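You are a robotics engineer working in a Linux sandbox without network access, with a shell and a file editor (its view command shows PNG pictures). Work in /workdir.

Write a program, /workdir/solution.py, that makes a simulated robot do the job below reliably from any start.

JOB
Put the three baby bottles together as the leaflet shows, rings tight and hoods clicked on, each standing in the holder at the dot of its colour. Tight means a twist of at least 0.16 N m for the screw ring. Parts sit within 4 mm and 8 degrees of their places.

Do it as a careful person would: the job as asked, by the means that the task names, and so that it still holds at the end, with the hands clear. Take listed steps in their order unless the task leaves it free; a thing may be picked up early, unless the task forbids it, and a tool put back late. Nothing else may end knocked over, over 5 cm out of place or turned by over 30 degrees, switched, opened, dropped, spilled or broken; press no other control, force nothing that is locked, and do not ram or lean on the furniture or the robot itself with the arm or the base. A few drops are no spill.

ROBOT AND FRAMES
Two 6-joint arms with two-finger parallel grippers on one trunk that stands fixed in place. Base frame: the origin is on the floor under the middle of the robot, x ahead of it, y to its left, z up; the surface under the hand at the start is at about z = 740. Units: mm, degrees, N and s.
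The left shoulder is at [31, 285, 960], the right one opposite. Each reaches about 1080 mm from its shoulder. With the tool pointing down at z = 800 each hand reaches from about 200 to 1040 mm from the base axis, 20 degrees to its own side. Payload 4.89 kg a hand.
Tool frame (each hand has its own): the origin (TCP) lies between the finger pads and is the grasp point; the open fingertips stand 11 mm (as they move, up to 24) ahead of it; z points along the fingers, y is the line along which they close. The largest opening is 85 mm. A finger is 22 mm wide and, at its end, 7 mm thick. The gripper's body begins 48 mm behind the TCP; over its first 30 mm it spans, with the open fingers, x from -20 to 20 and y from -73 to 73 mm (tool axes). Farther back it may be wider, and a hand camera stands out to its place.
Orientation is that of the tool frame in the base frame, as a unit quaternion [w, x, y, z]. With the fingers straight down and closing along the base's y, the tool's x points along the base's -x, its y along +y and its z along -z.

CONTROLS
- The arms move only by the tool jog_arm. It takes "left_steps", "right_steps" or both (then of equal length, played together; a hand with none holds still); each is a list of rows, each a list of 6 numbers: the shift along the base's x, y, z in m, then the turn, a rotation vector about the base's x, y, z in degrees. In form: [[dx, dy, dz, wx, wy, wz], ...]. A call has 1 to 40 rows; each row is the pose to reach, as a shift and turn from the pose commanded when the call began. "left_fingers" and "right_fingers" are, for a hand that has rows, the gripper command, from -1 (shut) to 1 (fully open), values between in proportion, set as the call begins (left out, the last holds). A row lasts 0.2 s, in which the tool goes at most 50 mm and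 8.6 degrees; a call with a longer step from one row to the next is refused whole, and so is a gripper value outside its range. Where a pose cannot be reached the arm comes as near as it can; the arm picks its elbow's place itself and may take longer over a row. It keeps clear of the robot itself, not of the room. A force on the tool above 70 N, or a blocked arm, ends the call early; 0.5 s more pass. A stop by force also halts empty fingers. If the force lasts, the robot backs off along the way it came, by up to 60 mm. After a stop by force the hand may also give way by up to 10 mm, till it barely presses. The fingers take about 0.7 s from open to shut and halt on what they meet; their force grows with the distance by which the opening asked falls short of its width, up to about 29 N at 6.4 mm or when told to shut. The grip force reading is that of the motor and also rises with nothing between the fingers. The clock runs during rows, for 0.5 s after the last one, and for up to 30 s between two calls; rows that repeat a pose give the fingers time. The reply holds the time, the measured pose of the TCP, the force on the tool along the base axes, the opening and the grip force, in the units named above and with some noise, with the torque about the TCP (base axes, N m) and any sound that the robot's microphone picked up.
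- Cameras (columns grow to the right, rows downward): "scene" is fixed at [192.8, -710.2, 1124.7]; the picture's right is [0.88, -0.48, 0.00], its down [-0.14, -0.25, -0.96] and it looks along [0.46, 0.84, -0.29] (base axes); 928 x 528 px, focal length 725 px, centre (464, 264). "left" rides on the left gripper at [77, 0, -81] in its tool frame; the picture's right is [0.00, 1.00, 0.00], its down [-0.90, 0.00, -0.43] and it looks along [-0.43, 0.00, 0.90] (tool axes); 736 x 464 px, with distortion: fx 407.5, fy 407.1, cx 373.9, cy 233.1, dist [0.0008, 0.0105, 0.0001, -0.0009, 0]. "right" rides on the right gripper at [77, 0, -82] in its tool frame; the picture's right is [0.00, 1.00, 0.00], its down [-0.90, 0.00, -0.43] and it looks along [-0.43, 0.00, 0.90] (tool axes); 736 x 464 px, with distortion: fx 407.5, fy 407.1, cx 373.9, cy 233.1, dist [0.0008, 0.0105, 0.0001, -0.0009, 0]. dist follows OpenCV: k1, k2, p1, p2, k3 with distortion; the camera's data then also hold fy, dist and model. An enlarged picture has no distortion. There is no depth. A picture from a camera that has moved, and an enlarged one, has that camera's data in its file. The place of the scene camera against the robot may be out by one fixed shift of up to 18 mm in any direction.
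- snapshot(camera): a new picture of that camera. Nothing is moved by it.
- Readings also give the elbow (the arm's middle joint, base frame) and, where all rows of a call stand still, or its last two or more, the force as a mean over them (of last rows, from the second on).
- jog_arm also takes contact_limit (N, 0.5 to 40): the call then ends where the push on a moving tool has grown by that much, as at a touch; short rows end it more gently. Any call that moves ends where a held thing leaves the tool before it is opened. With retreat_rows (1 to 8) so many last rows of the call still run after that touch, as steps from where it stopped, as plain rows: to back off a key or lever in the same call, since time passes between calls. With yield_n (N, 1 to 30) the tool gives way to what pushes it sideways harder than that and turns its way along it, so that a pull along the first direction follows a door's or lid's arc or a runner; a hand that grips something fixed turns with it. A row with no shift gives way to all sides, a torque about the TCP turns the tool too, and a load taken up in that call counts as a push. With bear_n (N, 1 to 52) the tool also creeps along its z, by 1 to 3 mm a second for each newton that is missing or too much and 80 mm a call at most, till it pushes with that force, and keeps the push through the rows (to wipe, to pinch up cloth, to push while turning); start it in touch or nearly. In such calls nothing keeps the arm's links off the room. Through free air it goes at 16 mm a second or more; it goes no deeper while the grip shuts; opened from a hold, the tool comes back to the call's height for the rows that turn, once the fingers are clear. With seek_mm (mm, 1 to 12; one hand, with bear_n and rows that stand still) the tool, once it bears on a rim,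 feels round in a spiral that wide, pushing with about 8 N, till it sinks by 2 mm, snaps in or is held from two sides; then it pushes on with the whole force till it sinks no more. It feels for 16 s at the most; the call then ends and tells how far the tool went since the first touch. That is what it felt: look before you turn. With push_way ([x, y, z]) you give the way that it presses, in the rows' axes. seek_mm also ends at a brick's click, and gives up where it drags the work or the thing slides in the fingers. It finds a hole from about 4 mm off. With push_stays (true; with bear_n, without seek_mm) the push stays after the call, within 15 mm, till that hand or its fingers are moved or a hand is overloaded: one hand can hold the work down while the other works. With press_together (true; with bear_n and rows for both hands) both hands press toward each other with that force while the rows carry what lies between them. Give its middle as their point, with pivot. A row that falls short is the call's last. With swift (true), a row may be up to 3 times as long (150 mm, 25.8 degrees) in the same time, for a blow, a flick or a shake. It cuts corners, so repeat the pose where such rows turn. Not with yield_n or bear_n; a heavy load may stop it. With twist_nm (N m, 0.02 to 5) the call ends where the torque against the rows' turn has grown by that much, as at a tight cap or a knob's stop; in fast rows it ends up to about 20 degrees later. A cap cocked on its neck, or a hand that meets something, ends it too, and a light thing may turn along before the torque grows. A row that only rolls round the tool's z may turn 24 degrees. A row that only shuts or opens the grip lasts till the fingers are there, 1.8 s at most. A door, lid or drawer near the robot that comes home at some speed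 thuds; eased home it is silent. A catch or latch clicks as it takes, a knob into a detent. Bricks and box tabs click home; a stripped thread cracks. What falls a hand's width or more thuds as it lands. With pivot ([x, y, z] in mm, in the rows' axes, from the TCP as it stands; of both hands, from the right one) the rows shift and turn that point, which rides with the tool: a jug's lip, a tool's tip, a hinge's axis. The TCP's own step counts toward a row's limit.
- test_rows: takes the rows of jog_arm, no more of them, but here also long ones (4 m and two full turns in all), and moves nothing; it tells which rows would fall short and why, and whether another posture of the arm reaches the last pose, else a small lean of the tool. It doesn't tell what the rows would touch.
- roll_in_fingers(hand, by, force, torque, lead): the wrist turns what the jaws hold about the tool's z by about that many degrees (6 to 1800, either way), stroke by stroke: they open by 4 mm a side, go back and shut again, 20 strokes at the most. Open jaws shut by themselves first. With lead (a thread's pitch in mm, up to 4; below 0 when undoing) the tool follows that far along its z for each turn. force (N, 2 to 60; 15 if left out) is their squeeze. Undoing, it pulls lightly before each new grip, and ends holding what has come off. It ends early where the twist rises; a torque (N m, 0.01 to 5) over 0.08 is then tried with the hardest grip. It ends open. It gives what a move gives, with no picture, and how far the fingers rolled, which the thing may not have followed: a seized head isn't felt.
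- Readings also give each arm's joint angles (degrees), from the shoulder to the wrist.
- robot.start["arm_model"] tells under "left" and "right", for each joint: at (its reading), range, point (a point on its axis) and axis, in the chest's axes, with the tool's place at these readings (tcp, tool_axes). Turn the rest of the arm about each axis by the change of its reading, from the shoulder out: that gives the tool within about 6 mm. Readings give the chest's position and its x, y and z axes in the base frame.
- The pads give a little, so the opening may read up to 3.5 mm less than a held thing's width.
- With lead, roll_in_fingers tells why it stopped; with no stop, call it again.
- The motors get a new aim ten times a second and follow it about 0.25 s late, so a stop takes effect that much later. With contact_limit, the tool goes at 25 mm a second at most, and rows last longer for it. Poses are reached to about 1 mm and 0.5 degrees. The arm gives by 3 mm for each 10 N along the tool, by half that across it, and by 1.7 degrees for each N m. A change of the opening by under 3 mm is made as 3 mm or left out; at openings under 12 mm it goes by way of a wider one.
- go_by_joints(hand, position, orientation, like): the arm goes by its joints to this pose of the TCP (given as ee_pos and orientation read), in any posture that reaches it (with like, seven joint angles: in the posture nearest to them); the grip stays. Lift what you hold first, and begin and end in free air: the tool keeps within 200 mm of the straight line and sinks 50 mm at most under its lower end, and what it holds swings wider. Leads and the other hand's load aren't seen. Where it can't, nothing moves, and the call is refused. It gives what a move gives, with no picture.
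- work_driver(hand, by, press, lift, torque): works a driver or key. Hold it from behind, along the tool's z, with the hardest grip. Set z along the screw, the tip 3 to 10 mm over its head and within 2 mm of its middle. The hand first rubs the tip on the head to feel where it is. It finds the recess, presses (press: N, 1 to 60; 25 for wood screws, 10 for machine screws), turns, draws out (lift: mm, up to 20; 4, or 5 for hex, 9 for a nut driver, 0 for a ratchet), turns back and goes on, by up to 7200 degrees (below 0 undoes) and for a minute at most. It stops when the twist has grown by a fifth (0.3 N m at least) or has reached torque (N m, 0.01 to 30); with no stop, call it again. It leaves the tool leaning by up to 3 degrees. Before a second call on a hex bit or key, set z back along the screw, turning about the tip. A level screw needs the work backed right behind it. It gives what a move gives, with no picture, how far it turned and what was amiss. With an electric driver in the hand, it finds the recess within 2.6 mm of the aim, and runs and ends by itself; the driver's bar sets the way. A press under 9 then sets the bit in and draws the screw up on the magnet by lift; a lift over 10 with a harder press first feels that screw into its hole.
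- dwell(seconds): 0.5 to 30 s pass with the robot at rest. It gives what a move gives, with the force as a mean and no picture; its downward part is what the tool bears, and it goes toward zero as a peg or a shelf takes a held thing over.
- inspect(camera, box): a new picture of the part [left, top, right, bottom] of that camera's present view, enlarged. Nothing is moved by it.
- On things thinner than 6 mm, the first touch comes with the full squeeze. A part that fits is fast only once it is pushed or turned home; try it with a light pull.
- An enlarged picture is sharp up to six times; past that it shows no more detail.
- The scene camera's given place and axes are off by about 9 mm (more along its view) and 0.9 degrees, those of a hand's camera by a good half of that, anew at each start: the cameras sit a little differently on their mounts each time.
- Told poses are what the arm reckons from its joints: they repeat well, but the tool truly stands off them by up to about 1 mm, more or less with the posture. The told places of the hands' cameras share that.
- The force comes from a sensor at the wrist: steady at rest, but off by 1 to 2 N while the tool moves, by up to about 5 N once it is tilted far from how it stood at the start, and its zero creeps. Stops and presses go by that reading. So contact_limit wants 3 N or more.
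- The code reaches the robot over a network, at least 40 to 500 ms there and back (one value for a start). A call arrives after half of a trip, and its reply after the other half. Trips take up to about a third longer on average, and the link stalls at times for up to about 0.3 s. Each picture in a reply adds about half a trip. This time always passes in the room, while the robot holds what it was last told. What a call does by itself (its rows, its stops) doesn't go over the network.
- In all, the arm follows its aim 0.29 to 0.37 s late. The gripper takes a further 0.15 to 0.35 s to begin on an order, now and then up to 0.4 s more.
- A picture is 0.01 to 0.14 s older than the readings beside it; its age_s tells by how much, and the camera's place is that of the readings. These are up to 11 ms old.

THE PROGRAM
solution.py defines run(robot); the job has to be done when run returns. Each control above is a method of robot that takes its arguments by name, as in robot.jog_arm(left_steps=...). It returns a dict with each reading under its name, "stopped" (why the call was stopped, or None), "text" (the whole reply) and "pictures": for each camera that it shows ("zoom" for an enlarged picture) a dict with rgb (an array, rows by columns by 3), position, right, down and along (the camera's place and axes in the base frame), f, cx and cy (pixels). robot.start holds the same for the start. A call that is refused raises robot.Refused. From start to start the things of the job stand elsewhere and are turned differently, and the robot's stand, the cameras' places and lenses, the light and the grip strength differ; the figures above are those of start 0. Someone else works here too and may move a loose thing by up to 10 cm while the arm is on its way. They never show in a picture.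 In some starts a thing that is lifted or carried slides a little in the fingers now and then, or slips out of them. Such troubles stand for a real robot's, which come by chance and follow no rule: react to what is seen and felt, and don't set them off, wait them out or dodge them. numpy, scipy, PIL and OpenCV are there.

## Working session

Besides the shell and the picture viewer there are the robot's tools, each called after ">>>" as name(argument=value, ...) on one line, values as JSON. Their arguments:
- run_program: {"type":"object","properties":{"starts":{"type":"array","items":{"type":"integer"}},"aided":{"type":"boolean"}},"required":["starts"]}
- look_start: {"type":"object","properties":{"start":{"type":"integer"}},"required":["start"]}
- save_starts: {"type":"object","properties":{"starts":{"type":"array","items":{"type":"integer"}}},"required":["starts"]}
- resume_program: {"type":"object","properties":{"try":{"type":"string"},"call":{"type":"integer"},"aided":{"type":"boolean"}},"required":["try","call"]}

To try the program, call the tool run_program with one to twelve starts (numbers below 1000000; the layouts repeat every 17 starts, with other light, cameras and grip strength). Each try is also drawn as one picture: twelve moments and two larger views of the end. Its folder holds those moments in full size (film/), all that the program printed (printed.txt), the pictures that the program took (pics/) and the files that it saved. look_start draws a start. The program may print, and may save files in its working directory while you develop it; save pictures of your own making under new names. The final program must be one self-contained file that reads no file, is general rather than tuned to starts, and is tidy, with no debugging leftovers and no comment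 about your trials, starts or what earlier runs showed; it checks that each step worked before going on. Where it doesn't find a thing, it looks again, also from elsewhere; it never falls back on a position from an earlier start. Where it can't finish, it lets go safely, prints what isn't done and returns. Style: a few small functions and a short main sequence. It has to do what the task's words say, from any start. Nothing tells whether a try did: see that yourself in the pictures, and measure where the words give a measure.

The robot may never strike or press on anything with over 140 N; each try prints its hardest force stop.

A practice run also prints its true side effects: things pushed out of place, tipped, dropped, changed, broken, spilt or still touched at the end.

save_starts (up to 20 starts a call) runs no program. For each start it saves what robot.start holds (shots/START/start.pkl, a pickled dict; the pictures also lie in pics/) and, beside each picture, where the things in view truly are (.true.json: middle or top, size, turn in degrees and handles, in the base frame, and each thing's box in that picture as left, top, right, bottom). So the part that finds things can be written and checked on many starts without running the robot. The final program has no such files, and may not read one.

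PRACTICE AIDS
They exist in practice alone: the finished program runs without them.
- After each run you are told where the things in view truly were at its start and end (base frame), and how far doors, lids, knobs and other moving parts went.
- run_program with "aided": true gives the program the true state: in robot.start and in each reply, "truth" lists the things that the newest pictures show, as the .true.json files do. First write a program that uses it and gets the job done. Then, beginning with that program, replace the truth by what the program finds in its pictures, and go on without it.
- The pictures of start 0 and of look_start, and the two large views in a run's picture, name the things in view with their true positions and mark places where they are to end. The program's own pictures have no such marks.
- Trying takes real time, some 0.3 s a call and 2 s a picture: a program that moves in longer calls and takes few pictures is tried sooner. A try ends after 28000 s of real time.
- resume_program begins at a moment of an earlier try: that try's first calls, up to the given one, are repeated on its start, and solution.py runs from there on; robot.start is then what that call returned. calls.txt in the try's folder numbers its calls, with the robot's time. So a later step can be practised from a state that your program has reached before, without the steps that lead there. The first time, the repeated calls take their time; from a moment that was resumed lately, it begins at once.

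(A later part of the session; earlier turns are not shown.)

```bash
cd /workdir; cat dev/p4*.py dev/p5*.py
```

```text
# ---------------------------------------------------------------- the arms' reach and shape

SHOULDERS = {"left": np.array([60.0, 420.0, 960.0]), "right": np.array([60.0, -420.0, 960.0])}
UPPER_ARM, FOREARM, WRIST_ASIDE, WRIST_LINK, WRIST_TO_TCP = 425, 392, 134, 100, 242
CAMERA, CAMERA_PITCH = np.array([77.0, 0.0, -81.0]), 25.5


class Pose(namedtuple("Pose", "position rotation")):
    def shifted(self, shift):
        return Pose(self.position + shift, self.rotation)

    def backed(self, distance):
        return self.shifted(-distance * self.rotation[:, 2])

    def turned(self, rotation, about):
        return Pose(about + rotation @ (self.position - about), rotation @ self.rotation)

    def carry(self, part):
        """From the tool's frame to the base frame."""
        return part.moved(self.position, self.rotation)

    def take(self, part):
        """From the base frame to the tool's frame."""
        return part.moved(-self.position, self.rotation.T, self.position)


def posture(hand, pose):
    """Balls (middles, radii) round the wrist and forearm and how strained the arm is; None if out of reach."""
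    shoulder, inward, along = SHOULDERS[hand], -np.sign(SHOULDERS[hand][1]), pose.rotation[:, 2]
    wrist = pose.position - WRIST_TO_TCP * along
    span = np.linalg.norm((wrist - shoulder)[:2])
    if span < 230:
        return None
    out = heading(bearing(wrist - shoulder) - inward * np.degrees(np.arcsin(WRIST_ASIDE / span)))
    aside = np.cross(UP, out)
    pitch, roll = np.arctan2(along @ out, -along[2]), np.degrees(np.arcsin(along @ aside))
    link = np.cos(pitch) * out + np.sin(pitch) * UP
    twist = angle_between(-pose.rotation[:, 0], link)
    knuckle = wrist - WRIST_LINK * link
    end = knuckle - inward * WRIST_ASIDE * aside
    reach = np.linalg.norm(end - shoulder)
    if not 200 < reach < 800 or abs(roll) > 68 or twist > 166 or not -55 < np.degrees(pitch) < 85:
        return None
    bend = np.arccos((reach ** 2 + UPPER_ARM ** 2 - FOREARM ** 2) / (2 * reach * UPPER_ARM))
    elbow = shoulder + UPPER_ARM * turn(aside, -np.degrees(bend)) @ unit(end - shoulder)
    middles = np.vstack([np.linspace(elbow, end, 7), (end + knuckle) / 2, knuckle, wrist - 50 * link, wrist,
                         wrist + 55 * along])
    strain = angle_between(along, -UP) / 6 + twist / 25 + max(0, reach - 740) / 8 + max(0, abs(roll) - 50) / 3
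    return middles, np.array([55, 50, 50, 50, 50, 50, 56, 50, 56, 45, 56, 48]), strain


@lru_cache(None)
def gripper_shape(gap):
    """Points on the fingers and cameras and balls round the body, in the tool's axes."""
    points = []
    for finger in finger_sections(gap):
        for near, far in zip(finger, finger[1:]):
            for cut in np.linspace(near, far, int((near - far)[0, 2] / 10) + 1, endpoint=False):
                points += [cut, (cut + np.roll(cut, 1, axis=0)) / 2]
    for xs, ys, zs in (((45, 70, 98), (-24, 0, 24), (-112, -95, -77)), ((-56, -35), (-24, 0, 24), (-122, -100, -79))):
        points.append(list(itertools.product(xs, ys, zs)))
    points = np.vstack(points + [[(0, 0, -48), (20, 0, -48), (-20, 0, -48)]])
    return np.vstack([points, np.outer([-105, -130, -155], UP)]), np.r_[np.zeros(len(points)), 42, 44, 44]


def arm_shape(hand, poses, gap, held=None):
    """Balls round the arm, the hand and what it holds, at all of the poses; None if one is out of reach."""
    points, radii = gripper_shape(round(gap))
    if held:
        points = np.vstack([points, held.surface()[::2]])
        radii = np.r_[radii, np.zeros(len(points) - len(radii))]
    balls = []
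    for pose in poses:
        arm = posture(hand, pose)
        if arm is None:
            return None
        balls += [np.c_[pose.position + points @ pose.rotation.T, radii], np.c_[arm[0], arm[1]]]
    return np.vstack(balls)


def apart(balls, others):
    """The least distance between two sets of balls."""
    near = ((balls[:, :3] > others[:, :3].min(0) - 150) & (balls[:, :3] < others[:, :3].max(0) + 150)).all(1)
    return (cdist(balls[near, :3], others[:, :3]) - balls[near, 3:] - others[:, 3]).min(initial=50)


def clearance(room, hand, poses, gap, held=None, without=(), others=None):
    """How far the arm stays from the room's things, and from other balls, at all of the poses."""
    balls = arm_shape(hand, poses, gap, held)
    if balls is None:
        return -np.inf
    gap = (room.distance(balls[:, :3], without) - balls[:, 3]).min()
    return gap if others is None or gap < 0 else min(gap, apart(balls, others))


def between(hand, start, goal, step=40.0, turn_step=7.0):
    """Poses on a straight line, turning the way round that keeps the wrist off its stop."""
    ends = []
    for position, rotation in (start, goal):
        lean, out = swing(-rotation[:, 2]), bearing(position - SHOULDERS[hand])
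        out += np.sign(SHOULDERS[hand][1]) * 12
        twist = out + wrap(bearing(lean.T @ -rotation[:, 0]) - out)
        ends.append(np.r_[position, Rotation.from_matrix(lean).as_rotvec(degrees=True), twist])
    if angle_between(start.rotation[:, 0], goal.rotation[:, 0]) < 15:
        ends[1][6] = ends[0][6] + wrap(ends[1][6] - ends[0][6])
    change = ends[1] - ends[0]
    count = max(np.linalg.norm(change[:3]) / step, (np.linalg.norm(change[3:6]) + abs(change[6])) / turn_step)
    return [Pose(x[:3], turn(x[3:6], 1) @ turn(UP, x[6]) @ DOWN) for x in np.linspace(*ends, int(count) + 2)[1:]]


def look_pose(target, azimuth, slant, distance, pitch=CAMERA_PITCH):
    """The camera stands in this azimuth from the target and sees it at this pitch from the tool's axis."""
    rotation = turn(UP, azimuth + 180) @ turn(heading(90), pitch - slant) @ DOWN
    eye = target + distance * turn(heading(azimuth + 90), slant) @ UP
    return Pose(eye - rotation @ CAMERA, rotation)


# ---------------------------------------------------------------- grasps

# A grip meets the part's axis at a height, that deep behind the fingertips, leaning from the axis.
Grip = namedtuple("Grip", "height depth lean width")
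Grasp = namedtuple("Grasp", "hand grip pose opening merit")
TOP_GRIPS = {"bottle": Grip(74, 12, 0, 48), "vent": Grip(15, 8, 0, 34), "teat": Grip(8, 4, 0, 25),
             "ring": Grip(6, 3.8, 0, 50), "hood": Grip(11, 6, 0, 50)}
SIDE_GRIPS = {"bottle": [(72, 12, 48), (38, 12, 52), (108, 5, 32)], "vent": [(15, 4, 34)], "teat": [(9.5, 3, 25)],
              "ring": [(8, 3, 50)], "hood": [(14, 6, 50)]}
FOOT_GRIPS = {"vent": [(3, 2, 27)], "ring": [(4, 3, 50)]}
STEADY_GRIP, STEADY_OPENING = Grip(58, 11, -65, 52), 68
STROKE, STROKE_OPENING = 90, 62
STAND_OFF = 95


def grips(kind):
    families = ((SIDE_GRIPS, (20, 35, 50, 65, 90, 100, 115, 135)), (FOOT_GRIPS, (114, 124, 135)))
    return [TOP_GRIPS[kind]] + [Grip(height, depth, side * lean, width) for family, leans in families
                                for height, depth, width in family.get(kind, ()) for lean in leans for side in (1, -1)]


def grasp_pose(part, grip, roll):
    rotation = swing(part.axis) @ turn(UP, bearing(part.axis) + roll) @ turn(heading(90), grip.lean) @ DOWN
    return Pose(part.at(grip.height) + (grip.depth - fingertip(grip.width)) * rotation[:, 2], rotation)


def way_to(pose):
    return [pose.backed(back) for back in (0, 15, 35, 60, STAND_OFF)]


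def best_grasp(room, hand, part, grip, without=(), rolls=range(0, 360, 15)):
    """The easiest and roomiest way round the part's axis for this hand to take it, or leave it, with this grip."""
    poses = [grasp_pose(part, grip, roll) for roll in rolls]
    arms = [(posture(hand, pose), pose) for pose in poses if pose.rotation[2, 2] < -0.35]
    best = None
    for strain, pose in sorted(((arm[2], pose) for arm, pose in arms if arm), key=lambda x: x[0]):
        if best and best.merit > 12 - strain:
            break
        if clearance(room, hand, [pose], grip.width, without=(part, *without)) < 3:
            continue
        way_in = way_to(pose)
        for spare in (18, 9):
            opening = grip.width + spare
            room_left = clearance(room, hand, way_in, opening, without=(part, *without))
            merit = min(room_left, 12) - strain - (18 - spare) / 2
            shape = arm_shape(hand, way_in[:2], opening) if room_left > 3 else None
            if shape is not None and (part.distance(shape[:, :3]) - shape[:, 3]).min() > 1.4:
                best = Grasp(hand, grip, pose, opening, merit) if not best or merit > best.merit else best
                break
    return best


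def all_grasps(room, part, without, step):
    """For each hand and grip the best grasp, tried in steps of so many degrees round the part; the best first."""
    grasps = [best_grasp(room, hand, part, grip, without, range(0, 360, step))
              for hand in HANDS for grip in grips(part.kind)]
    return sorted(filter(None, grasps), key=lambda grasp: -grasp.merit)


def seat_grasp(room, hand, kind, colour):
    """How this hand would hold a part on its seat, with the camera over the dots."""
    for offset in (0, 20, -20, 40, -40):
        grasp = best_grasp(room, hand, room.seat(kind, colour), TOP_GRIPS[kind], (colour,), [room.holder.back + offset])
        if grasp and posture(hand, grasp.pose.backed(hover_height(kind))):
            return grasp
    return None


def hover_height(kind):
    return 150 if kind == "bottle" else STAND_OFF


def nearer_first(part):
    return sorted(HANDS, key=lambda hand: np.linalg.norm(part.foot - SHOULDERS[hand]))


def plan_fitting(room, part, colour):
    """The grasps with which one hand, the nearer if it can, takes a standing part and leaves it on its seat."""
    for hand in nearer_first(part):
        plan = best_grasp(room, hand, part, TOP_GRIPS[part.kind]), seat_grasp(room, hand, part.kind, colour)
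        if all(plan):
            return plan
    return None


def resting(part, spot, axis):
    """The part with this axis, its middle over the spot and its lowest point on it."""
    moved = Part(part.kind, part.colour, spot - axis * part.height / 2, axis)
    return moved.moved(UP * (spot[2] - moved.surface()[:, 2].min()))


def settled(part):
    """How a part that touches the table comes to rest once it is let go."""
    upright = Part(part.kind, part.colour, np.r_[part.foot[:2], part.surface()[:, 2].min()])
    return upright if part.tilt < part.tipping else part


def ways_to_leave(room, part, takes, spot, tilt, without):
    """Grasps that take a part and leave it at a spot with this tilt, with the part as left; the best first."""
    takes = [take for take in takes if abs(abs(take.grip.lean) - tilt) < 69][:4 if tilt else 8]
    targets = [resting(part, spot, turn(heading(a), tilt) @ UP) for a in range(0, 360, 45 if tilt else 360)]
    plans = [(take, best_grasp(room, take.hand, target, take.grip, without), target)
             for target in targets for take in takes]
    return sorted((plan for plan in plans if plan[1]), key=lambda plan: -plan[0].merit - plan[1].merit)


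def plan_move(room, part, suits, origin=None):
    """How to stand a part up at a free spot that suits, or else to lay it so that this can be done next."""
    without = (part, origin, *room.under(part))
    takes = all_grasps(room, part, without, 15) or all_grasps(room, part, without, 4)
    spots = [spot for spot in room.free_spots(origin or part, part.radius)[:14] if suits(resting(part, spot, UP))]
    for share, count in ((0, 14), (0.45, 3), (0.85, 0 if part.kind == "bottle" else 3)):
        for spot in spots[:count]:
            for plan in ways_to_leave(room, part, takes, spot, share * part.tipping, without):
                return plan
    for spot in [] if origin else room.free_spots(part, part.size)[:4]:
        for plan in ways_to_leave(room, part, takes, spot, LYING[part.kind], without)[:4]:
            if part.tilt > 130 or plan_move(room, plan[2], suits, origin=part):
                return plan
    return None


def plan_screwing(room, colour):
    """All ways, loose parts aside, for one hand to hold a bottle from the side and the other to stroke its ring."""
    bottle, ring = room.seat("bottle", colour), room.seat("ring", colour).moved(-PROUD["ring"] * UP)
    for (steady, turner), side, offset in itertools.product((HANDS, HANDS[::-1]), (0, 180), (0, 8, -8, 20, -20)):
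        roll = room.holder.back + side + offset
        hold = grasp_pose(bottle, STEADY_GRIP, roll)
        room_left = clearance(room, steady, way_to(hold), STEADY_OPENING, without=room.loose)
        for flip in (0, 180) if room_left > 3 else ():
            start = grasp_pose(ring, TOP_GRIPS["ring"], roll + flip + STROKE / 2)
            sweep = [start.turned(turn(UP, -a), ring.foot) for a in np.linspace(0, STROKE, 7)]
            balls = arm_shape(turner, sweep + [start.backed(STAND_OFF)], STROKE_OPENING)
            if balls is not None and apart(balls, arm_shape(steady, [hold], STEADY_GRIP.width)) > 4:
                merit = min(room_left, 8) - posture(steady, hold)[2] - posture(turner, sweep[3])[2]
                yield (Grasp(steady, STEADY_GRIP, hold, STEADY_OPENING, merit),
                       Grasp(turner, TOP_GRIPS["ring"], start, STROKE_OPENING, merit))


# ---------------------------------------------------------------- moving and looking

CRUISE_Z = 880
REST = {hand: Pose(np.array([430.0, 1.07 * SHOULDERS[hand][1], 1060.0]), DOWN) for hand in HANDS}


class Arm:
    """One arm with its gripper and camera."""

    def __init__(self, cell, hand):
        self.cell, self.room, self.hand = cell, cell.room, hand
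        self.aim, self.gap = self.pose, self.reading("finger_gap")
        self.held, self.grip, self.among_things = None, None, False
        self.mount, self.white, self.sightings = np.zeros(6), np.zeros(2), []
        self.lens = View(cell.readings["pictures"][hand], self.pose)

    def reading(self, name):
        return np.array(self.cell.readings[f"{self.hand}_{name}"], float)[()]

    @property
    def pose(self):
        return Pose(self.reading("ee_pos"), Rotation.from_quat(np.roll(self.reading("orientation"), -1)).as_matrix())

    @property
    def other(self):
        return self.cell.arms[HANDS[1 - HANDS.index(self.hand)]]

    @property
    def at_work(self):
        return self.error(REST[self.hand]) > 10

    def jog(self, poses, **options):
        """Go through the poses; tells why the move was stopped, if it was."""
        for first in range(0, len(poses), 22):
            rows = [[*(position - self.aim.position) / 1000,
                     *Rotation.from_matrix(rotation @ self.aim.rotation.T).as_rotvec(degrees=True)]
                    for position, rotation in poses[first:first + 22]]
            reply = self.cell.call("jog_arm", **{f"{self.hand}_steps": np.array(rows).tolist()}, **options)
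            self.aim = poses[first:first + 22][-1]
            if reply["stopped"] or self.error(self.aim) > 2.5:
                self.aim = self.pose
            if reply["stopped"]:
                self.held = None if "left the tool" in reply["stopped"] else self.held
                return reply["stopped"]
        return None

    def error(self, goal):
        position, rotation = self.pose
        twist = Rotation.from_matrix(rotation @ goal.rotation.T).magnitude()
        return max(np.linalg.norm(position - goal.position), 100 * twist)

    def fingers(self, gap):
        self.jog([self.aim], **{f"{self.hand}_fingers": float(gap / 42.5 - 1)})
        self.gap = max(gap, self.reading("finger_gap"))

    def slide(self, goal, step=40.0):
        """Go straight to a pose through free air."""
        for _ in range(3):
            stopped = self.jog(between(self.hand, self.aim, goal, step) + [goal])
            if stopped:
                raise Trouble(f"the {self.hand} arm was {stopped}")
            if self.error(goal) < 2.5:
                return
        raise Trouble(f"the {self.hand} arm fell short of a pose")

    def clearance(self, poses):
        others = arm_shape(self.other.hand, [self.other.aim], self.other.gap)
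        return clearance(self.room, self.hand, poses, self.gap, self.held, others=others)

    def lifted(self, pose, rise, pull):
        """The pose raised until hand and load are over the standing bottles, and drawn toward the shoulder."""
        points = np.vstack([gripper_shape(round(self.gap))[0]] + ([self.held.surface()] if self.held else []))
        lowest = pose.position[2] + (points @ pose.rotation[2]).min()
        inward = heading(bearing(SHOULDERS[self.hand] - pose.position))
        return pose.shifted(max(0, CRUISE_Z + rise - lowest) * UP + pull * inward)

    def route(self, start, goal):
        """Stops on a free way: up, across and down."""
        least = min(2, self.clearance([start]) - 1)
        for rise, pull_start, pull_goal in itertools.product((0, 45, 100, 170), (0, 100), (0, 100)):
            stops = [start, self.lifted(start, rise, pull_start), self.lifted(goal, rise, pull_goal), goal]
            up, across, down = (between(self.hand, a, b, step=20) for a, b in zip(stops, stops[1:]))
            if self.clearance(across) > 10 and self.clearance(up) >= least and self.clearance(down) > 2:
                return stops[1:]
        return None

    def travel(self, goal):
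        """Go to a pose by way of the free air over the things."""
        stops = self.route(self.aim, goal)
        for via in (Pose(REST[self.hand].position + shift, DOWN) for shift in ([100, 0, 0], [0, 0, 0])):
            if stops is None:
                there, onward = self.route(self.aim, via), self.route(via, goal)
                stops = there + onward if there and onward else None
        if stops is None:
            raise Trouble(f"no free way for the {self.hand} arm")
        self.among_things = False
        for stop in stops:
            if stop is goal or not np.allclose(np.c_[stop], np.c_[self.aim], atol=0.01):
                self.slide(stop)

    def approach(self, goal, way, near, beyond=0.0, touch=7.0):
        """Come to a pose along a way, gently from `near` before it; tells how far short a touch stopped it, if any."""
        before, self.among_things = goal.shifted(-near * way), True
        self.slide(before, step=20)
        miss = before.position - self.pose.position
        goal = goal.shifted(np.clip(miss - (miss @ way) * way, -1, 1))
        marks = np.r_[np.arange(near - 4, 7, -4), np.linspace(min(7, near - 1), -beyond, 7)]
        stopped = self.jog([goal.shifted(-mark * way) for mark in marks], contact_limit=touch)
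        if stopped and "as much as was asked" not in stopped:
            raise Trouble(f"the {self.hand} arm was {stopped}")
        return (goal.position - self.pose.position) @ way if stopped else None

    def withdraw(self):
        """Back out from among the things, along the tool."""
        self.aim = self.pose
        self.slide(self.aim.backed(20), step=8)
        self.slide(self.aim.backed(STAND_OFF - 20))
        self.among_things = False

    def reach(self, goal, near):
        """Bring the open fingers round a thing."""
        if (self.approach(goal, goal.rotation[:, 2], near) or 0) > 2.5:
            raise Trouble(f"the {self.hand} fingers met something on their way")

    def grasp(self, part, width):
        self.fingers(0)
        if abs(self.gap + (6 if part.kind == "teat" else 1) - width) > 8:
            raise Trouble(f"the fingers missed the {part}")

    def let_go(self, opening):
        self.fingers(opening)
        self.held = None
        self.withdraw()

    def view(self, part=None):
        """A new picture of this hand's camera, enlarged round the part if one is given."""
        if part is None:
            picture = self.cell.call("snapshot", camera=self.hand)["pictures"][self.hand]
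        else:
            part = self.lens.tool.carry(self.pose.take(part))
            half = max(40, (part.size + 22) / self.lens.grain(part))
            limit = np.array(self.lens.light.shape[::-1]) - 1
            half = np.minimum(half * limit / limit[1], limit / 2)
            centre = np.clip(self.lens.project(part.middle), half, limit - half)
            box = np.r_[centre - half, centre + half].round().astype(int).tolist()
            picture = self.cell.call("inspect", camera=self.hand, box=box)["pictures"]["zoom"]
        view = View(picture, self.pose, self.mount, self.white)
        view.block_fingers(self.reading("finger_gap"))
        return view


class Cell:
    """The robot with its newest readings, and the room as it knows it."""

    def __init__(self, robot):
        self.robot, self.readings, self.room, self.sounds = robot, dict(robot.start), Room(), ""
        self.arms = {hand: Arm(self, hand) for hand in HANDS}

    def call(self, control, **arguments):
        try:
            reply = getattr(self.robot, control)(**arguments)
        except self.robot.Refused as refusal:
            raise Trouble(f"{control} was refused: {refusal}") from refusal
        self.readings.update(reply)
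        self.sounds += " ".join(line for line in reply["text"].splitlines() if line.startswith("heard"))
        return reply

    def use(self, hand, gap=85):
        """The arm to work with, its fingers opened and the other arm out of the way."""
        arm = self.arms[hand]
        if arm.other.at_work:
            arm.other.travel(REST[arm.other.hand])
        if abs(arm.gap - gap) > 3:
            arm.fingers(gap)
        return arm
```

```bash
cd /workdir; cat dev/p6*.py
```

```text
# ---------------------------------------------------------------- looking round

# Places to look from: so far ahead and to the left of the holder, and pitched so far.
OVERVIEW = [(-170, -400, 0), (-100, -400, 20), (-100, -130, 20), (-170, -130, 0),
            (-170, 90, 0), (-100, 90, 20), (-100, 360, 20), (-170, 360, 0)]
FURTHER = [(-270, 520, 0), (0, 520, 10), (0, 220, 0), (-270, 200, -10),
           (-270, -200, -10), (0, -220, 0), (0, -520, 10), (-270, -520, 0)]
# Looks at the holder's dots: azimuth, slant, distance and pitch.
FAR_LOOKS = [(-90, 16, 300, 16), (-45, 28, 390, 28), (0, 8, 300, 8), (0, 38, 320, 33), (45, 12, 400, 14),
             (90, 30, 310, 28)]
NEAR_LOOKS = [(-40, 14, 190, 14), (0, 12, 160, 12), (0, 20, 220, 20), (40, 14, 190, 14)]


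def overview_pose(x, y, pitch):
    return Pose(np.array([x, y, 1085.0]), turn(heading(90), -pitch) @ DOWN)


def search_holder(cell):
    """Look from one place after another until the holder's dots are seen."""
    for x, y in itertools.product((570, 660, 480), (30, -110, 200, 340, -250)):
        arm = cell.use("left" if y > 100 else "right")
        arm.travel(overview_pose(x, y, 0))
        holder = find_holder(arm.view())
        if holder:
            return holder
    raise Trouble("the holder was not found")


def dots_near(holder, view, within):
    return [dot for dot in itertools.chain(*find_dots(view).values())
            if np.linalg.norm(dot.place - holder.dot_of(dot.colour)) < within]


def calibrate(cell, hand, looks, within):
    """Find how a hand's camera truly sits, and its white, from views of the holder's dots."""
    arm, holder, whites = cell.use(hand), cell.room.holder, []
    for azimuth, *view_from in looks:
        pose = look_pose(holder.dot, holder.back + 180 + azimuth, *view_from)
        if arm.clearance([pose]) > 15:
            arm.travel(pose)
            view = arm.view()
            for dot in dots_near(holder, view, within):
                arm.sightings.append((view, dot.colour, view.project(dot.place)))
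                whites.append(dot.white)
    if len(arm.sightings) < 7:
        raise Trouble(f"the {hand} camera saw too little of the holder's dots")
    arm.mount, cell.room.holder = solve_mount(arm.sightings, holder)
    arm.white = arm.white + np.median(whites or [0], axis=0)


def sight_holder(room, view):
    """Bring the holder's place up to date from a picture that shows at least one of its dots."""
    holder, dots = room.holder, dots_near(room.holder, view, 10)
    if not dots:
        raise Trouble("the holder is not where it was")
    if len(dots) > 1:
        first, *_, last = sorted(dots, key=lambda dot: holder.order.index(dot.colour))
        holder = replace(holder, back=bearing(last.place - first.place) - 90)
    room.holder = replace(holder, dot=holder.dot + np.mean([dot.place - holder.dot_of(dot.colour) for dot in dots], 0))


def look_poses(room, hand, part):
    """Two easy poses that see the part unhidden and from well apart."""
    options = []
    for azimuth, slant in itertools.product(range(0, 360, 20), (38, 22)):
        pose = look_pose(part.middle, azimuth, slant, 225 + 1.3 * part.size)
        arm, sight = posture(hand, pose), unit(pose.position + pose.rotation @ CAMERA - part.middle)
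        if arm and clearance(room, hand, [pose], 85) > 15:
            free = room.distance(part.middle + np.outer(np.arange(30, 200, 12), sight), without=(part,)).min()
            options.append((pose, sight, 2.5 * min(free - part.radius, 0) - arm[2]))
    pairs = [(min(angle_between(a[1], b[1]), 62) + a[2] + b[2], a[0], b[0])
             for a, b in itertools.combinations(options, 2)]
    return max(pairs, key=lambda pair: pair[0], default=(-np.inf,))


def examine(cell, part):
    """The exact pose of a part from two close looks."""
    room = cell.room
    looks = {hand: look_poses(room, hand, part) for hand in HANDS}
    hand = max(HANDS, key=lambda hand: looks[hand][0] + 12 * (hand == nearer_first(part)[0]))
    if len(looks[hand]) < 3:
        raise Trouble(f"the {part} cannot be looked at")
    arm, views = cell.use(hand), []
    for pose in looks[hand][1:]:
        arm.travel(pose)
        views.append(arm.view(part))
        for other in room.loose + room.fitted(without=room.under(part)):
            if (other.middle - part.middle) @ views[-1].axes[2] < -15:
                views[-1].block(other.surface())
    seen = study(part, views)
    if seen.score < 0.4 or snugness(seen, views) < 0.25:
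        raise Trouble(f"the {part} is not where it was")
    level = min((TABLE_Z, MAT_Z), key=lambda z: abs(z - seen.foot[2]))
    if seen.tilt < 6 and abs(seen.foot[2] - level) < 4.5 and not room.under(seen):
        seen = replace(seen, foot=np.r_[seen.middle[:2], level], axis=UP)
    room.loose = [seen if other is part else other for other in room.loose]
    return seen


def shift_of(part, view, within, motions=SHIFTS[:2]):
    """By how much one close picture shows a part to be off its expected place; None if it is not so near."""
    tries = [part, fit(part, [view], motions, (6, 4))]
    seen = snuggest([fit(start, [view], motions, (2.5, 1.5, 1, 1), sharp=True) for start in tries], [view], 1)[0]
    shift = seen.foot - part.foot
    return shift if seen.score > 0.3 and snugness(seen, [view]) > 0.25 and np.linalg.norm(shift) < within else None


def look_at_seat(cell, kind, colour):
    """Whether close looks show this part on its seat. One that lies askew there counts as loose."""
    room, seat = cell.room, cell.room.seat(kind, colour)
    try:
        seen = examine(cell, replace(seat, shows=(seat.shows[0], np.inf)))
    except Trouble:
        return False
    if np.linalg.norm((seen.middle - seat.middle) / [5, 5, 3.5 + PROUD.get(kind, 0)]) < 1 and seen.tilt < 7:
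        return True
    room.loose.append(replace(seen, shows=WHOLE))
    return False


def overview(cell, places):
    """Pictures from high over these places."""
    middle, views = cell.room.holder.cup_of(cell.room.holder.order[1]), []
    for ahead, left, pitch in places:
        pose = overview_pose(middle[0] + ahead, middle[1] + left, pitch)
        hands = [hand for hand in (HANDS if left > 0 else HANDS[::-1]) if posture(hand, pose)]
        if hands and clearance(cell.room, hands[0], [pose], 85) > 20:
            arm = cell.use(hands[0])
            arm.travel(pose)
            views.append(arm.view())
    return views


def find_loose(room, views):
    for view, part in itertools.product(views, room.fitted()):
        view.block(part.surface())
    room.loose = find_parts(views, room.lacking(), room.loose)


def check_bottle(cell, colour, top_seen):
    """Bring the list of what is built into one bottle up to date: a part may have fallen onto it, or off it."""
    room, kinds = cell.room, cell.room.built[colour]
    for kind in list(SEATS)[len(kinds):][:1]:
        wanted = kind, OWN_COLOUR.get(kind, colour)
        there = [part for part in room.lying_on(colour) if (part.kind, part.colour) == wanted]
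        room.loose = [part for part in room.loose if part not in there]
        if wanted in room.lacking() and look_at_seat(cell, kind, colour):
            kinds.append(kind)
            return
    while kinds and not (top_seen or room.lying_on(colour) or look_at_seat(cell, kinds[-1], colour)):
        room.finished.discard((kinds.pop(), colour))


def survey(cell):
    """Find the holder, what sits in it and all loose parts; for any not seen, look on the bottles and further off."""
    room, views = cell.room, overview(cell, OVERVIEW)
    room.holder = next(filter(None, map(find_holder, views[2:] + views[:2])), None) or search_holder(cell)
    if room.leaflet is None:
        room.map_out(views)
    seen = {colour: kinds and fit(room.seat(kinds[-1], colour), views, SHIFTS, (5, 4, 3)).score > 0.4
            for colour, kinds in room.built.items()}
    room.loose = []
    find_loose(room, views)
    for colour in COLOURS:
        check_bottle(cell, colour, seen[colour])
    if room.lacking():
        find_loose(room, views + overview(cell, FURTHER))


# ---------------------------------------------------------------- taking and leaving parts

def take(cell, part, grasp):
    """Pick a part up, after a last look that it is still there."""
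    arm = cell.use(grasp.hand)
    arm.travel(grasp.pose.backed(STAND_OFF))
    shift = shift_of(part, arm.view(part), within=4)
    if shift is None:
        raise Trouble(f"the {part} is not seen where it was")
    arm.fingers(grasp.opening)
    arm.reach(grasp.pose.shifted(shift), near=min(part.height + 6, 60))
    arm.grasp(part, grasp.grip.width)
    held = arm.pose.take(part.moved(shift))
    arm.held, arm.grip = held.moved(held.at(grasp.grip.height) * [0, -1, 0]), grasp.grip
    cell.room.loose.remove(part)
    arm.withdraw()
    return arm


def pose_to_leave(arm, target):
    """The pose, close to the present one in its turn, at which the held part comes to lie as the target does."""
    held, pose = arm.aim.carry(arm.held), arm.aim
    if angle_between(held.axis, target.axis) > 1.5:
        rotation = turn(unit(np.cross(held.axis, target.axis)), angle_between(held.axis, target.axis))
        pose = pose.turned(rotation, held.foot)
    return pose.shifted(target.foot - held.foot)


def put_down(arm, grasp, target):
    """Set the held part down at a free spot."""
    arm.travel(grasp.pose.shifted(60 * UP))
    if (arm.approach(pose_to_leave(arm, target), -UP, near=50, beyond=5, touch=3.5) or 0) > 12:
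        arm.slide(arm.aim.shifted(40 * UP))
        raise Trouble(f"something is in the way of the {target}")
    arm.room.loose.append(settled(target))
    arm.let_go(grasp.opening)
    return arm.room.loose[-1]


def put_away(arm):
    """Set the held part down at the first spot that proves free."""
    part = arm.pose.carry(arm.held)
    for spot in arm.room.free_spots(part, part.size)[:8]:
        target = resting(part, spot, UP if part.tilt < 15 else part.axis)
        grasp = arm.held and best_grasp(arm.room, arm.hand, target, arm.grip)
        if grasp:
            with suppress(Trouble):
                put_down(arm, grasp, target)


def make_ready(cell, part, suits):
    """Look at a part and move it until it stands upright at a place that suits."""
    for _ in range(5):
        part = examine(cell, part)
        if part.tilt == 0 and suits(part):
            return part
        plan = plan_move(cell.room, part, suits)
        if plan is None:
            raise Trouble(f"no way to take the {part} and stand it up")
        part = put_down(take(cell, part, plan[0]), *plan[1:])
    raise Trouble(f"the {part} would not stand")


# ---------------------------------------------------------------- the steps of the leaflet

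TWIST = 0.22
# A touch further over the seat than this is a catch on a rim, not a part that has slid a little in the fingers.
LEEWAY = {"bottle": 16, "vent": 9, "teat": 12, "ring": 6, "hood": 4}
# Openings at which the soft parts get their round shape back.
EASED = {"teat": 26.5, "hood": 48.5}


def sight_seat(arm, kind, colour):
    """Where the held part is to go, from a picture of the holder and of what already sits there."""
    room, view = arm.room, arm.view()
    view.block(arm.pose.carry(arm.held).surface())
    sight_holder(room, view)
    shift = shift_of(room.seat(room.built[colour][-1], colour), view, within=3) if room.built[colour] else None
    return room.seat(kind, colour).moved(0 if shift is None else shift)


def settle_teat(arm, goal):
    """Let the squeezed teat spring back between the fingers and push it down. Over the vent it no longer gives."""
    arm.fingers(EASED["teat"])
    arm.approach(goal, -UP, near=arm.pose.position[2] - goal.position[2], beyond=4, touch=4)
    arm.fingers(0)
    return arm.gap > 22


def lower_onto(arm, seat):
    """Lower the held part until it rests on its seat; where it catches early, lift it and try to the sides."""
    goal, near = pose_to_leave(arm, seat), 48
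    for shift in [0, 0] + [radius * heading(a) for radius in (1.5, 3) for a in range(0, 360, 60)]:
        short = arm.approach(goal.shifted(shift), -UP, near, beyond=4, touch=4.5)
        if short is None:
            raise Trouble(f"the {seat} found nothing to rest on")
        if short < LEEWAY[seat.kind] and (seat.kind != "teat" or settle_teat(arm, goal.shifted(shift))):
            return
        if seat.kind == "hood" and arm.gap < EASED["hood"] - 1:
            arm.fingers(EASED["hood"])
        near = short + 8
        arm.slide(arm.aim.shifted(8 * UP))
    raise Trouble(f"the {seat} would not go onto its seat")


def choose_part(room, seat):
    """Of the loose parts that fit, one that stands well and near."""
    fitting = [part for part in room.loose if (part.kind, part.colour) == (seat.kind, seat.colour)]
    if not fitting:
        raise Trouble(f"no {seat} is to be seen")
    return min(fitting, key=lambda part: np.linalg.norm((part.foot - seat.foot)[:2]) + 10 * part.tilt)


def fit_part(cell, kind, colour):
    """Fetch a part of this kind and set it on the bottle of this colour, or the bottle into its cup."""
    room = cell.room
    for part in room.lying_on(colour):
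        make_ready(cell, part, lambda part: not room.under(part))
    part = make_ready(cell, choose_part(room, room.seat(kind, colour)), lambda part: plan_fitting(room, part, colour))
    pick, leave = plan_fitting(room, part, colour)
    arm = take(cell, part, pick)
    arm.travel(leave.pose.backed(hover_height(kind)))
    seat, cell.sounds = sight_seat(arm, kind, colour), ""
    lower_onto(arm, seat)
    arm.let_go(leave.opening)
    if shift_of(seat, arm.view(seat), within=3) is None and not look_at_seat(cell, kind, colour):
        raise Trouble(f"the {seat} does not sit right")
    room.built[colour].append(kind)


def make_room_to_screw(cell, colour):
    """The best plan for screwing this ring, after moving loose parts out of the steadying hand's way."""
    room = cell.room
    for _ in range(6):
        plans = []
        for hold, stroke in plan_screwing(room, colour):
            balls = arm_shape(hold.hand, [hold.pose.backed(back) for back in range(0, 141, 20)], hold.opening)
            if balls is not None:
                blocking = [p for p in room.loose if (p.distance(balls[:, :3]) - balls[:, 3]).min() < 8]
                plans.append((hold.merit - 30 * len(blocking), hold, stroke, balls, blocking))
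        if not plans:
            break
        _, hold, stroke, balls, blocking = max(plans, key=lambda plan: plan[0])
        if not blocking:
            return hold, stroke
        make_ready(cell, blocking[0], lambda p: (p.distance(balls[:, :3]) - balls[:, 3]).min() > 25)
    raise Trouble(f"no room to steady the {colour} bottle")


def steady_bottle(cell, colour, hold):
    """Take hold of a bottle in its cup from the side."""
    arm, bottle = cell.use(hold.hand, hold.opening), cell.room.seat("bottle", colour)
    arm.travel(hold.pose.backed(STAND_OFF))
    shift = shift_of(bottle, arm.view(bottle), within=6, motions=np.pad([hold.pose.rotation[:, 1], UP], ((0, 0), (0, 3))))
    if shift is None:
        raise Trouble(f"the {bottle} is not seen in its cup")
    arm.reach(hold.pose.shifted(shift * [1, 1, 0]), near=45)
    arm.grasp(bottle, hold.grip.width)
    return arm


def stroke_ring(arm, ring, start, step):
    """Grip the ring and turn it clockwise by one stroke; tells the degrees turned and the twist at a stop."""
    arm.slide(start)
    arm.grasp(ring, TOP_GRIPS["ring"].width)
    before, slack, aim = arm.pose, arm.reading("moment")[2], arm.aim
    stopped = arm.jog([aim.turned(turn(UP, -a), aim.position) for a in np.arange(step, STROKE + 1, step)],
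                      bear_n=4, twist_nm=TWIST)
    turned = wrap(bearing(before.rotation[:, 0]) - bearing(arm.pose.rotation[:, 0]))
    twist = abs(arm.reading("moment")[2] - slack) if stopped else 0
    arm.fingers(STROKE_OPENING)
    arm.aim = arm.pose
    return turned, twist


def screw_ring(cell, colour):
    """Screw a ring down, while the other hand keeps the bottle from turning, until it twice holds the twist."""
    hold, stroke = make_room_to_screw(cell, colour)
    steady, ring = steady_bottle(cell, colour, hold), cell.room.seat("ring", colour)
    arm, tight = steady.other, 0
    arm.fingers(85)
    arm.travel(stroke.pose.backed(STAND_OFF))
    shift = shift_of(ring, arm.view(ring), within=6)
    if shift is None:
        raise Trouble(f"the {ring} is not seen on its bottle")
    start = stroke.pose.shifted(shift)
    arm.fingers(stroke.opening)
    arm.reach(start, near=30)
    for _ in range(16):
        turned, twist = stroke_ring(arm, ring, start, 4.5 if tight else 7.5)
        tight = tight + 1 if twist > 0.85 * TWIST and (not tight or turned < 20) else 0
        if tight == 2:
            break
    arm.withdraw()
    arm.travel(REST[arm.hand])
    steady.let_go(hold.opening)
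    if tight < 2:
        raise Trouble(f"the {ring} did not come tight")


def press_hood(cell, colour):
    """Press a hood down with shut fingers until it is heard to click."""
    hood = cell.room.seat("hood", colour)
    grasps = filter(None, (seat_grasp(cell.room, hand, "hood", colour) for hand in HANDS))
    grasp = max(grasps, key=lambda g: g.merit + 20 * cell.arms[g.hand].at_work, default=None)
    if grasp is None:
        raise Trouble(f"no way to the {hood}")
    arm = cell.use(grasp.hand, 0)
    top = Pose(hood.at(hood.height + fingertip(0)), grasp.pose.rotation)
    arm.travel(top.backed(25))
    for force in (28, 38, 48):
        arm.approach(top, -UP, near=10, beyond=4, touch=4)
        arm.jog([arm.aim] * 8, bear_n=force)
        arm.withdraw()
        if "snap" in cell.sounds or "click" in cell.sounds:
            return
    raise Trouble(f"the {hood} did not click")


# ---------------------------------------------------------------- the job

PATIENCE = 9


def clear_hands(cell):
    """Set down what is held, let go, and take both hands out of the way."""
    for arm in sorted(cell.arms.values(), key=lambda arm: -arm.aim.position[2]):
        if arm.held and arm.reading("finger_gap") > 10:
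            put_away(arm)
        arm.held = None
        if arm.among_things:
            arm.let_go(min(85, arm.reading("finger_gap") + 14))
        if arm.at_work:
            arm.travel(REST[arm.hand])


def get_ready(cell):
    """Find the holder, set both cameras right by it, and find all the parts."""
    cell.room.holder = search_holder(cell)
    for hand in HANDS[::-1]:
        cell.arms[hand].sightings = []
        calibrate(cell, hand, FAR_LOOKS, within=30)
    survey(cell)
    for hand in HANDS:
        calibrate(cell, hand, NEAR_LOOKS, within=7)


def do_step(cell, kind, colour):
    """One step of the leaflet on one bottle."""
    if kind not in cell.room.built[colour]:
        fit_part(cell, kind, colour)
    if kind == "ring":
        screw_ring(cell, colour)
    if kind == "hood":
        press_hood(cell, colour)
    cell.room.finished.add((kind, colour))


def open_steps(room):
    return [(kind, colour) for kind in SEATS for colour in COLOURS if (kind, colour) not in room.finished]


def assemble(cell):
    """Work through the leaflet. After any trouble, look round anew; a bottle that keeps giving trouble is left."""
    troubles, in_order = Counter(), True
    while steps := [step for step in open_steps(cell.room) if troubles[step[1]] < PATIENCE]:
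        try:
            if in_order:
                do_step(cell, *steps[0])
            else:
                clear_hands(cell)
                survey(cell)
            in_order = True
        except Trouble as trouble:
            print(f"The {steps[0][1]} bottle, at its {steps[0][0]}: {trouble}; looking again.")
            troubles[steps[0][1]] += 1
            in_order = False


def attempt(action, cell, times):
    for _ in range(times):
        try:
            action(cell)
            return True
        except Trouble as trouble:
            print(f"Trouble: {trouble}.")
    return False


def run(robot):
    cell = Cell(robot)
    if attempt(get_ready, cell, 3):
        assemble(cell)
    attempt(clear_hands, cell, 2)
    undone = [f"{kind} ({colour})" for kind, colour in open_steps(cell.room)]
    print("Not done: " + ", ".join(undone) if undone else "All three bottles are put together.")
```

```bash
cd /workdir; cat dev/dbg.py; cat dev/ed.py; cat dev/t_sum.py
```

```text
# ================= DEV ONLY
import time as _t, functools as _f, traceback as _tb
np.set_printoptions(precision=1, suppress=True, linewidth=200)
_S = {"n": 0, "truth": [], "clock": 0, "depth": 0, "pic": 0}
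_KIND = {'baby bottle': 'bottle', 'vent insert': 'vent', 'bottle teat': 'teat', 'screw ring': 'ring', 'bottle hood': 'hood', 'bottle holder': 'holder'}
def _log(*a):
    with open("log.txt", "a") as f: _print("%4d %6.1f %s" % (_S["n"], _S["clock"], " " * _S["depth"]), *a, file=f)
_print = print
def print(*a):
    _log(*a); _print(*[str(x)[:110] if "Traceback" not in str(x) else x for x in a])
def _true(part):
    c = [t for t in _S["truth"] if _KIND.get(t["name"]) == part.kind]
    if not c: return ""
    t = min(c, key=lambda t: np.linalg.norm(np.array(t["centre"]) - part.middle))
    return " [err %s true tilt %s]" % (part.middle - t["centre"], t["tilt"])
def _d(x):
    if isinstance(x, Part): return "<%s %s t%.0f s%.2f%s>" % (x, x.foot, x.tilt, x.score, _true(x))
    if isinstance(x, Grasp): return "<%s h%g lean%g op%g m%.0f tilt%.0f>" % (x.hand, x.grip.height, x.grip.lean, x.opening, x.merit, angle_between(x.pose.rotation[:, 2], -UP))
    if isinstance(x, Arm): return x.hand
    if isinstance(x, Pose): return "P%s" % x.position
    if isinstance(x, Holder): return "H%s %.2f" % (x.cup_of(x.order[1]), x.back)
    if isinstance(x, (Cell, Room, View)) or callable(x): return ""
    if isinstance(x, list) and x and isinstance(x[0], tuple) and not hasattr(x[0], "_fields"): return ""
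    if isinstance(x, (tuple, list)): return "(" + " ".join(map(_d, x))[:700] + ")"
    if isinstance(x, float): return "%.2f" % x
    return str(x)
def _wrap(name, head=True, after=None):
    f = globals()[name]
    @_f.wraps(f)
    def g(*a, **k):
        if head: _log(name, *map(_d, a))
        _S["depth"] += 1; t0 = _t.process_time()
        try: r = f(*a, **k)
        except Trouble as e:
            _log("!!", name, e); raise
        finally: _S["depth"] -= 1
        if head == 0 and after: pass
        elif r is not None or not head: _log("=", name, _d(r), "cpu %.1f" % (_t.process_time() - t0) if _t.process_time() - t0 > 2 else "")
        if after: after(r, *a, **k)
        return r
    globals()[name] = g
_call = Cell.call
def _c(self, control, **k):
    r = _call(self, control, **k); _S["n"] += 1; _S["clock"] = r.get("clock", _S["clock"])
    if r.get("truth"):
        _S["truth"] = r["truth"]["things"] if isinstance(r["truth"], dict) else r["truth"]
    extra = [l[:150] for l in r["text"].splitlines() if l.startswith("heard") or "fell short" in l or "slid" in l]
    if r["stopped"] or extra:
        h = "left" if "left_steps" in k else "right"
        _log("  *", (r["stopped"] or "")[:110], extra, np.array(r.get(h + "_ee_pos", 0)), "F", np.array(r.get(h + "_ft_force", 0)))
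    return r
Cell.call = _c
def _crop(view, parts, size=260):
    part = parts[0]; u, v = view.project(part.middle); r = part.size * 1.6 * view.focal[0] / ((part.middle - view.position) @ view.axes[2]); s = size / 2 / r
    rgb = np.ascontiguousarray(view.told['rgb'][:, :, ::-1])
    if 'dist' in view.told: rgb = cv2.undistort(rgb, np.vstack([np.c_[np.diag(view.focal), view.centre], [0, 0, 1]]), np.array(view.told['dist'], float))
    im = cv2.warpAffine(rgb, np.array([[s, 0, -(u - r) * s + .5 * s - .5], [0, s, -(v - r) * s + .5 * s - .5]]), (size, size), flags=cv2.INTER_CUBIC)
    for p, col in zip(parts, ((0, 0, 255), (0, 255, 0))):
        if p is not None:
            for a, b in view.project(contour(p, view.position)[0]):
                cv2.circle(im, (int(((a - u + r + .5) * s - .5) * 16), int(((b - v + r + .5) * s - .5) * 16)), 12, col, -1, cv2.LINE_AA, 4)
    return im
def _save(tag, view, parts):
    _S["pic"] += 1; im = _crop(view, parts); t = "%d %s" % (_S["n"], tag)
    cv2.putText(im, t, (3, 13), 0, .45, (0, 0, 0), 3); cv2.putText(im, t, (3, 13), 0, .45, (255, 255, 255), 1)
    cv2.imwrite("fit_%04d_%03d_%s.jpg" % (_S["n"], _S["pic"], tag.split()[0]), im)
def _refind(r, part, view, within, motions=SHIFTS[:2]):
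    tries = [part, fit(part, [view], motions, (6, 4))]
    seen = snuggest([fit(start, [view], motions, (2.5, 1.5, 1, 1), sharp=True) for start in tries], [view], 1)[0]
    _log("  seen", _d(seen), "snug %.2f" % snugness(seen, [view]), "shift", seen.foot - part.foot, "REJECT" if r is None else "")
    _save("refind %.2f/%.2f%s" % (seen.score, snugness(seen, [view]), " NO" if r is None else ""), view, [part, seen])
def _study(r, part, views):
    _log("  study", _d(r), "snug %.2f" % snugness(r, views))
    for v in views: _save("study %.2f/%.2f" % (r.score, snugness(r, views)), v, [part, r])
def _survey(r, cell):
    _log(_d(cell.room.holder), [t["centre"] for t in _S["truth"] if "holder" in t["name"]], "leaflet", cell.room.leaflet[0])
    for p in cell.room.loose: _log("   ", _d(p))
    _log("built", cell.room.built)
_fing = Arm.fingers
def _fi(self, gap):
    _fing(self, gap)
    if gap < 30: _log("  fingers", self.hand, gap, "->", self.reading("finger_gap"), self.reading("finger_force"), "F", self.reading("ft_force"))
Arm.fingers = _fi
_app = Arm.approach
def _ap(self, goal, *a, **k):
    r = _app(self, goal, *a, **k); _log("  approach", self.hand, goal.position, "short", _d(r if r is None else float(r)), "off", self.pose.position - goal.position, "F", self.reading("ft_force")); return r
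Arm.approach = _ap
for _n in "do_step clear_hands put_away take put_down examine lower_onto settle_teat check_bottle look_at_seat make_room_to_screw steady_bottle press_hood plan_move".split(): _wrap(_n)
for _n in ["stroke_ring"]: _wrap(_n, False)
_wrap("shift_of", False, _refind); _wrap("study", False, _study); _wrap("survey", True, _survey)
_wrap("sight_holder", False, lambda r, room, *a: _log("   ", _d(room.holder)))
_wrap("calibrate", True, lambda r, cell, hand, *a, **k: _log("   mount", hand, np.round(cell.arms[hand].mount, 2).tolist(), "white", np.round(cell.arms[hand].white * 100, 2).tolist(), len(cell.arms[hand].sightings), _d(cell.room.holder)) )
PATIENCE = 4
_run = run
def run(robot):
    try: _run(robot)
    except Exception: print(_tb.format_exc())
    _log("END cpu %.0f" % _t.process_time())
def sub(f,a,b):
    f='/workdir/dev/'+f if '/' not in f else f
    s=open(f).read(); assert s.count(a)==1,(f,a,s.count(a)); open(f,'w').write(s.replace(a,b))
def func(f,name,new):
    """replace top-level def/class `name` (or method 'Class.name') by new text"""
    import re
    f='/workdir/dev/'+f; s=open(f).read()
    if '.' in name:
        c,n=name.split('.'); i0=s.index('class '+c); m=re.compile(r'^    def %s\(.*?(?=^    (def|@)|^\S|\Z)'%n,re.S|re.M).search(s,i0)
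    else: m=re.search(r'^(def|class) %s\b.*?(?=^[^\s)]|\Z)'%name,s,re.S|re.M)
    old=m.group(0); tail=old[len(old.rstrip('\n')):]
    open(f,'w').write(s[:m.start()]+(new.strip('\n')+tail if new.strip() else '')+s[m.end():])
import sys,re,os
import glob
for r in [f[5:] for a in sys.argv[1:] for f in sorted(glob.glob("runs/"+a))]:
    L=open(f'runs/{r}/log.txt' if os.path.exists(f'runs/{r}/log.txt') else f'runs/{r}/printed.txt').read().splitlines(); print('==',r)
    step=''; out=[]; ctx=''
    for l in L:
        b=re.sub(r'^ *\d+ +[\d.]+ +','',l); n=l.split()[0] if l.split() else ''
        if b.startswith('mount'): print('  ',b[:110])
        if b.startswith('do_step'): out.append('\n%4s %-13s'%(n,b[9:]))
        if b.startswith('plan_move') and out[-1]!='MOVE': out.append('MOVE')
        m=re.search(r'^study .* t(\d+) s([\d.]+) (?:\[err \[(.*?)\] true tilt (\d+)\])?.*snug ([\d.]+)',b)
        if m: out.append('S(t%s/%s %s/%s)'%(m[1],m[4],m[2][-3:] if m[2][0]=='0' else 1,m[5][1:]))
        m=re.search(r'^seen <\w*? ?(\w+) \[.* s([\d.]+)(?: \[err \[(.*?)\])?.*snug ([\d.]+) shift \[(.*?)\] ?(\w*)',b)
        if m:
            e=m[3].split()[:2] if m[3] else []; sh=m[5].split()
            out.append('%s%s(%s/%s e%s d%.1f)'%(m[6][:3],m[1][0],m[2][-3:] if m[2][0]=='0' else 1,m[4][1:],','.join(e),sum(float(x)**2 for x in sh)**.5))
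        m=re.search(r'^approach .*short (\S+)',b)
        if m and m[1]!='None': out.append('T%.1f'%float(m[1]))
        m=re.search(r'^fingers \w+ 0 -> ([\d.]+)',b)
        if m and (not out or 'ring' not in ''.join(out).rsplit('\n',1)[-1][:12] or sum(o.startswith('g') for o in out[-14:])<2) and not out[-1][0] in 'r': out.append('g'+m[1])
        m=re.search(r'= stroke_ring \((\S+) (\S+)\)',b)
        if m and (m[2]!='0' or float(m[1])<85): out.append('r%.0f/%s'%(float(m[1]),m[2]))
        elif m: out.append('r')
        if 'heard' in b: out.append(re.search(r'heard: ?([^\']*)',b)[1].upper())
        if 'looking again' in l or 'Trouble:' in l or 'Not done' in l or 'All three' in l or 'Error' in l or 'END' in l: out.append('\n   ## '+l[:150])
    print(' '.join(out))
```

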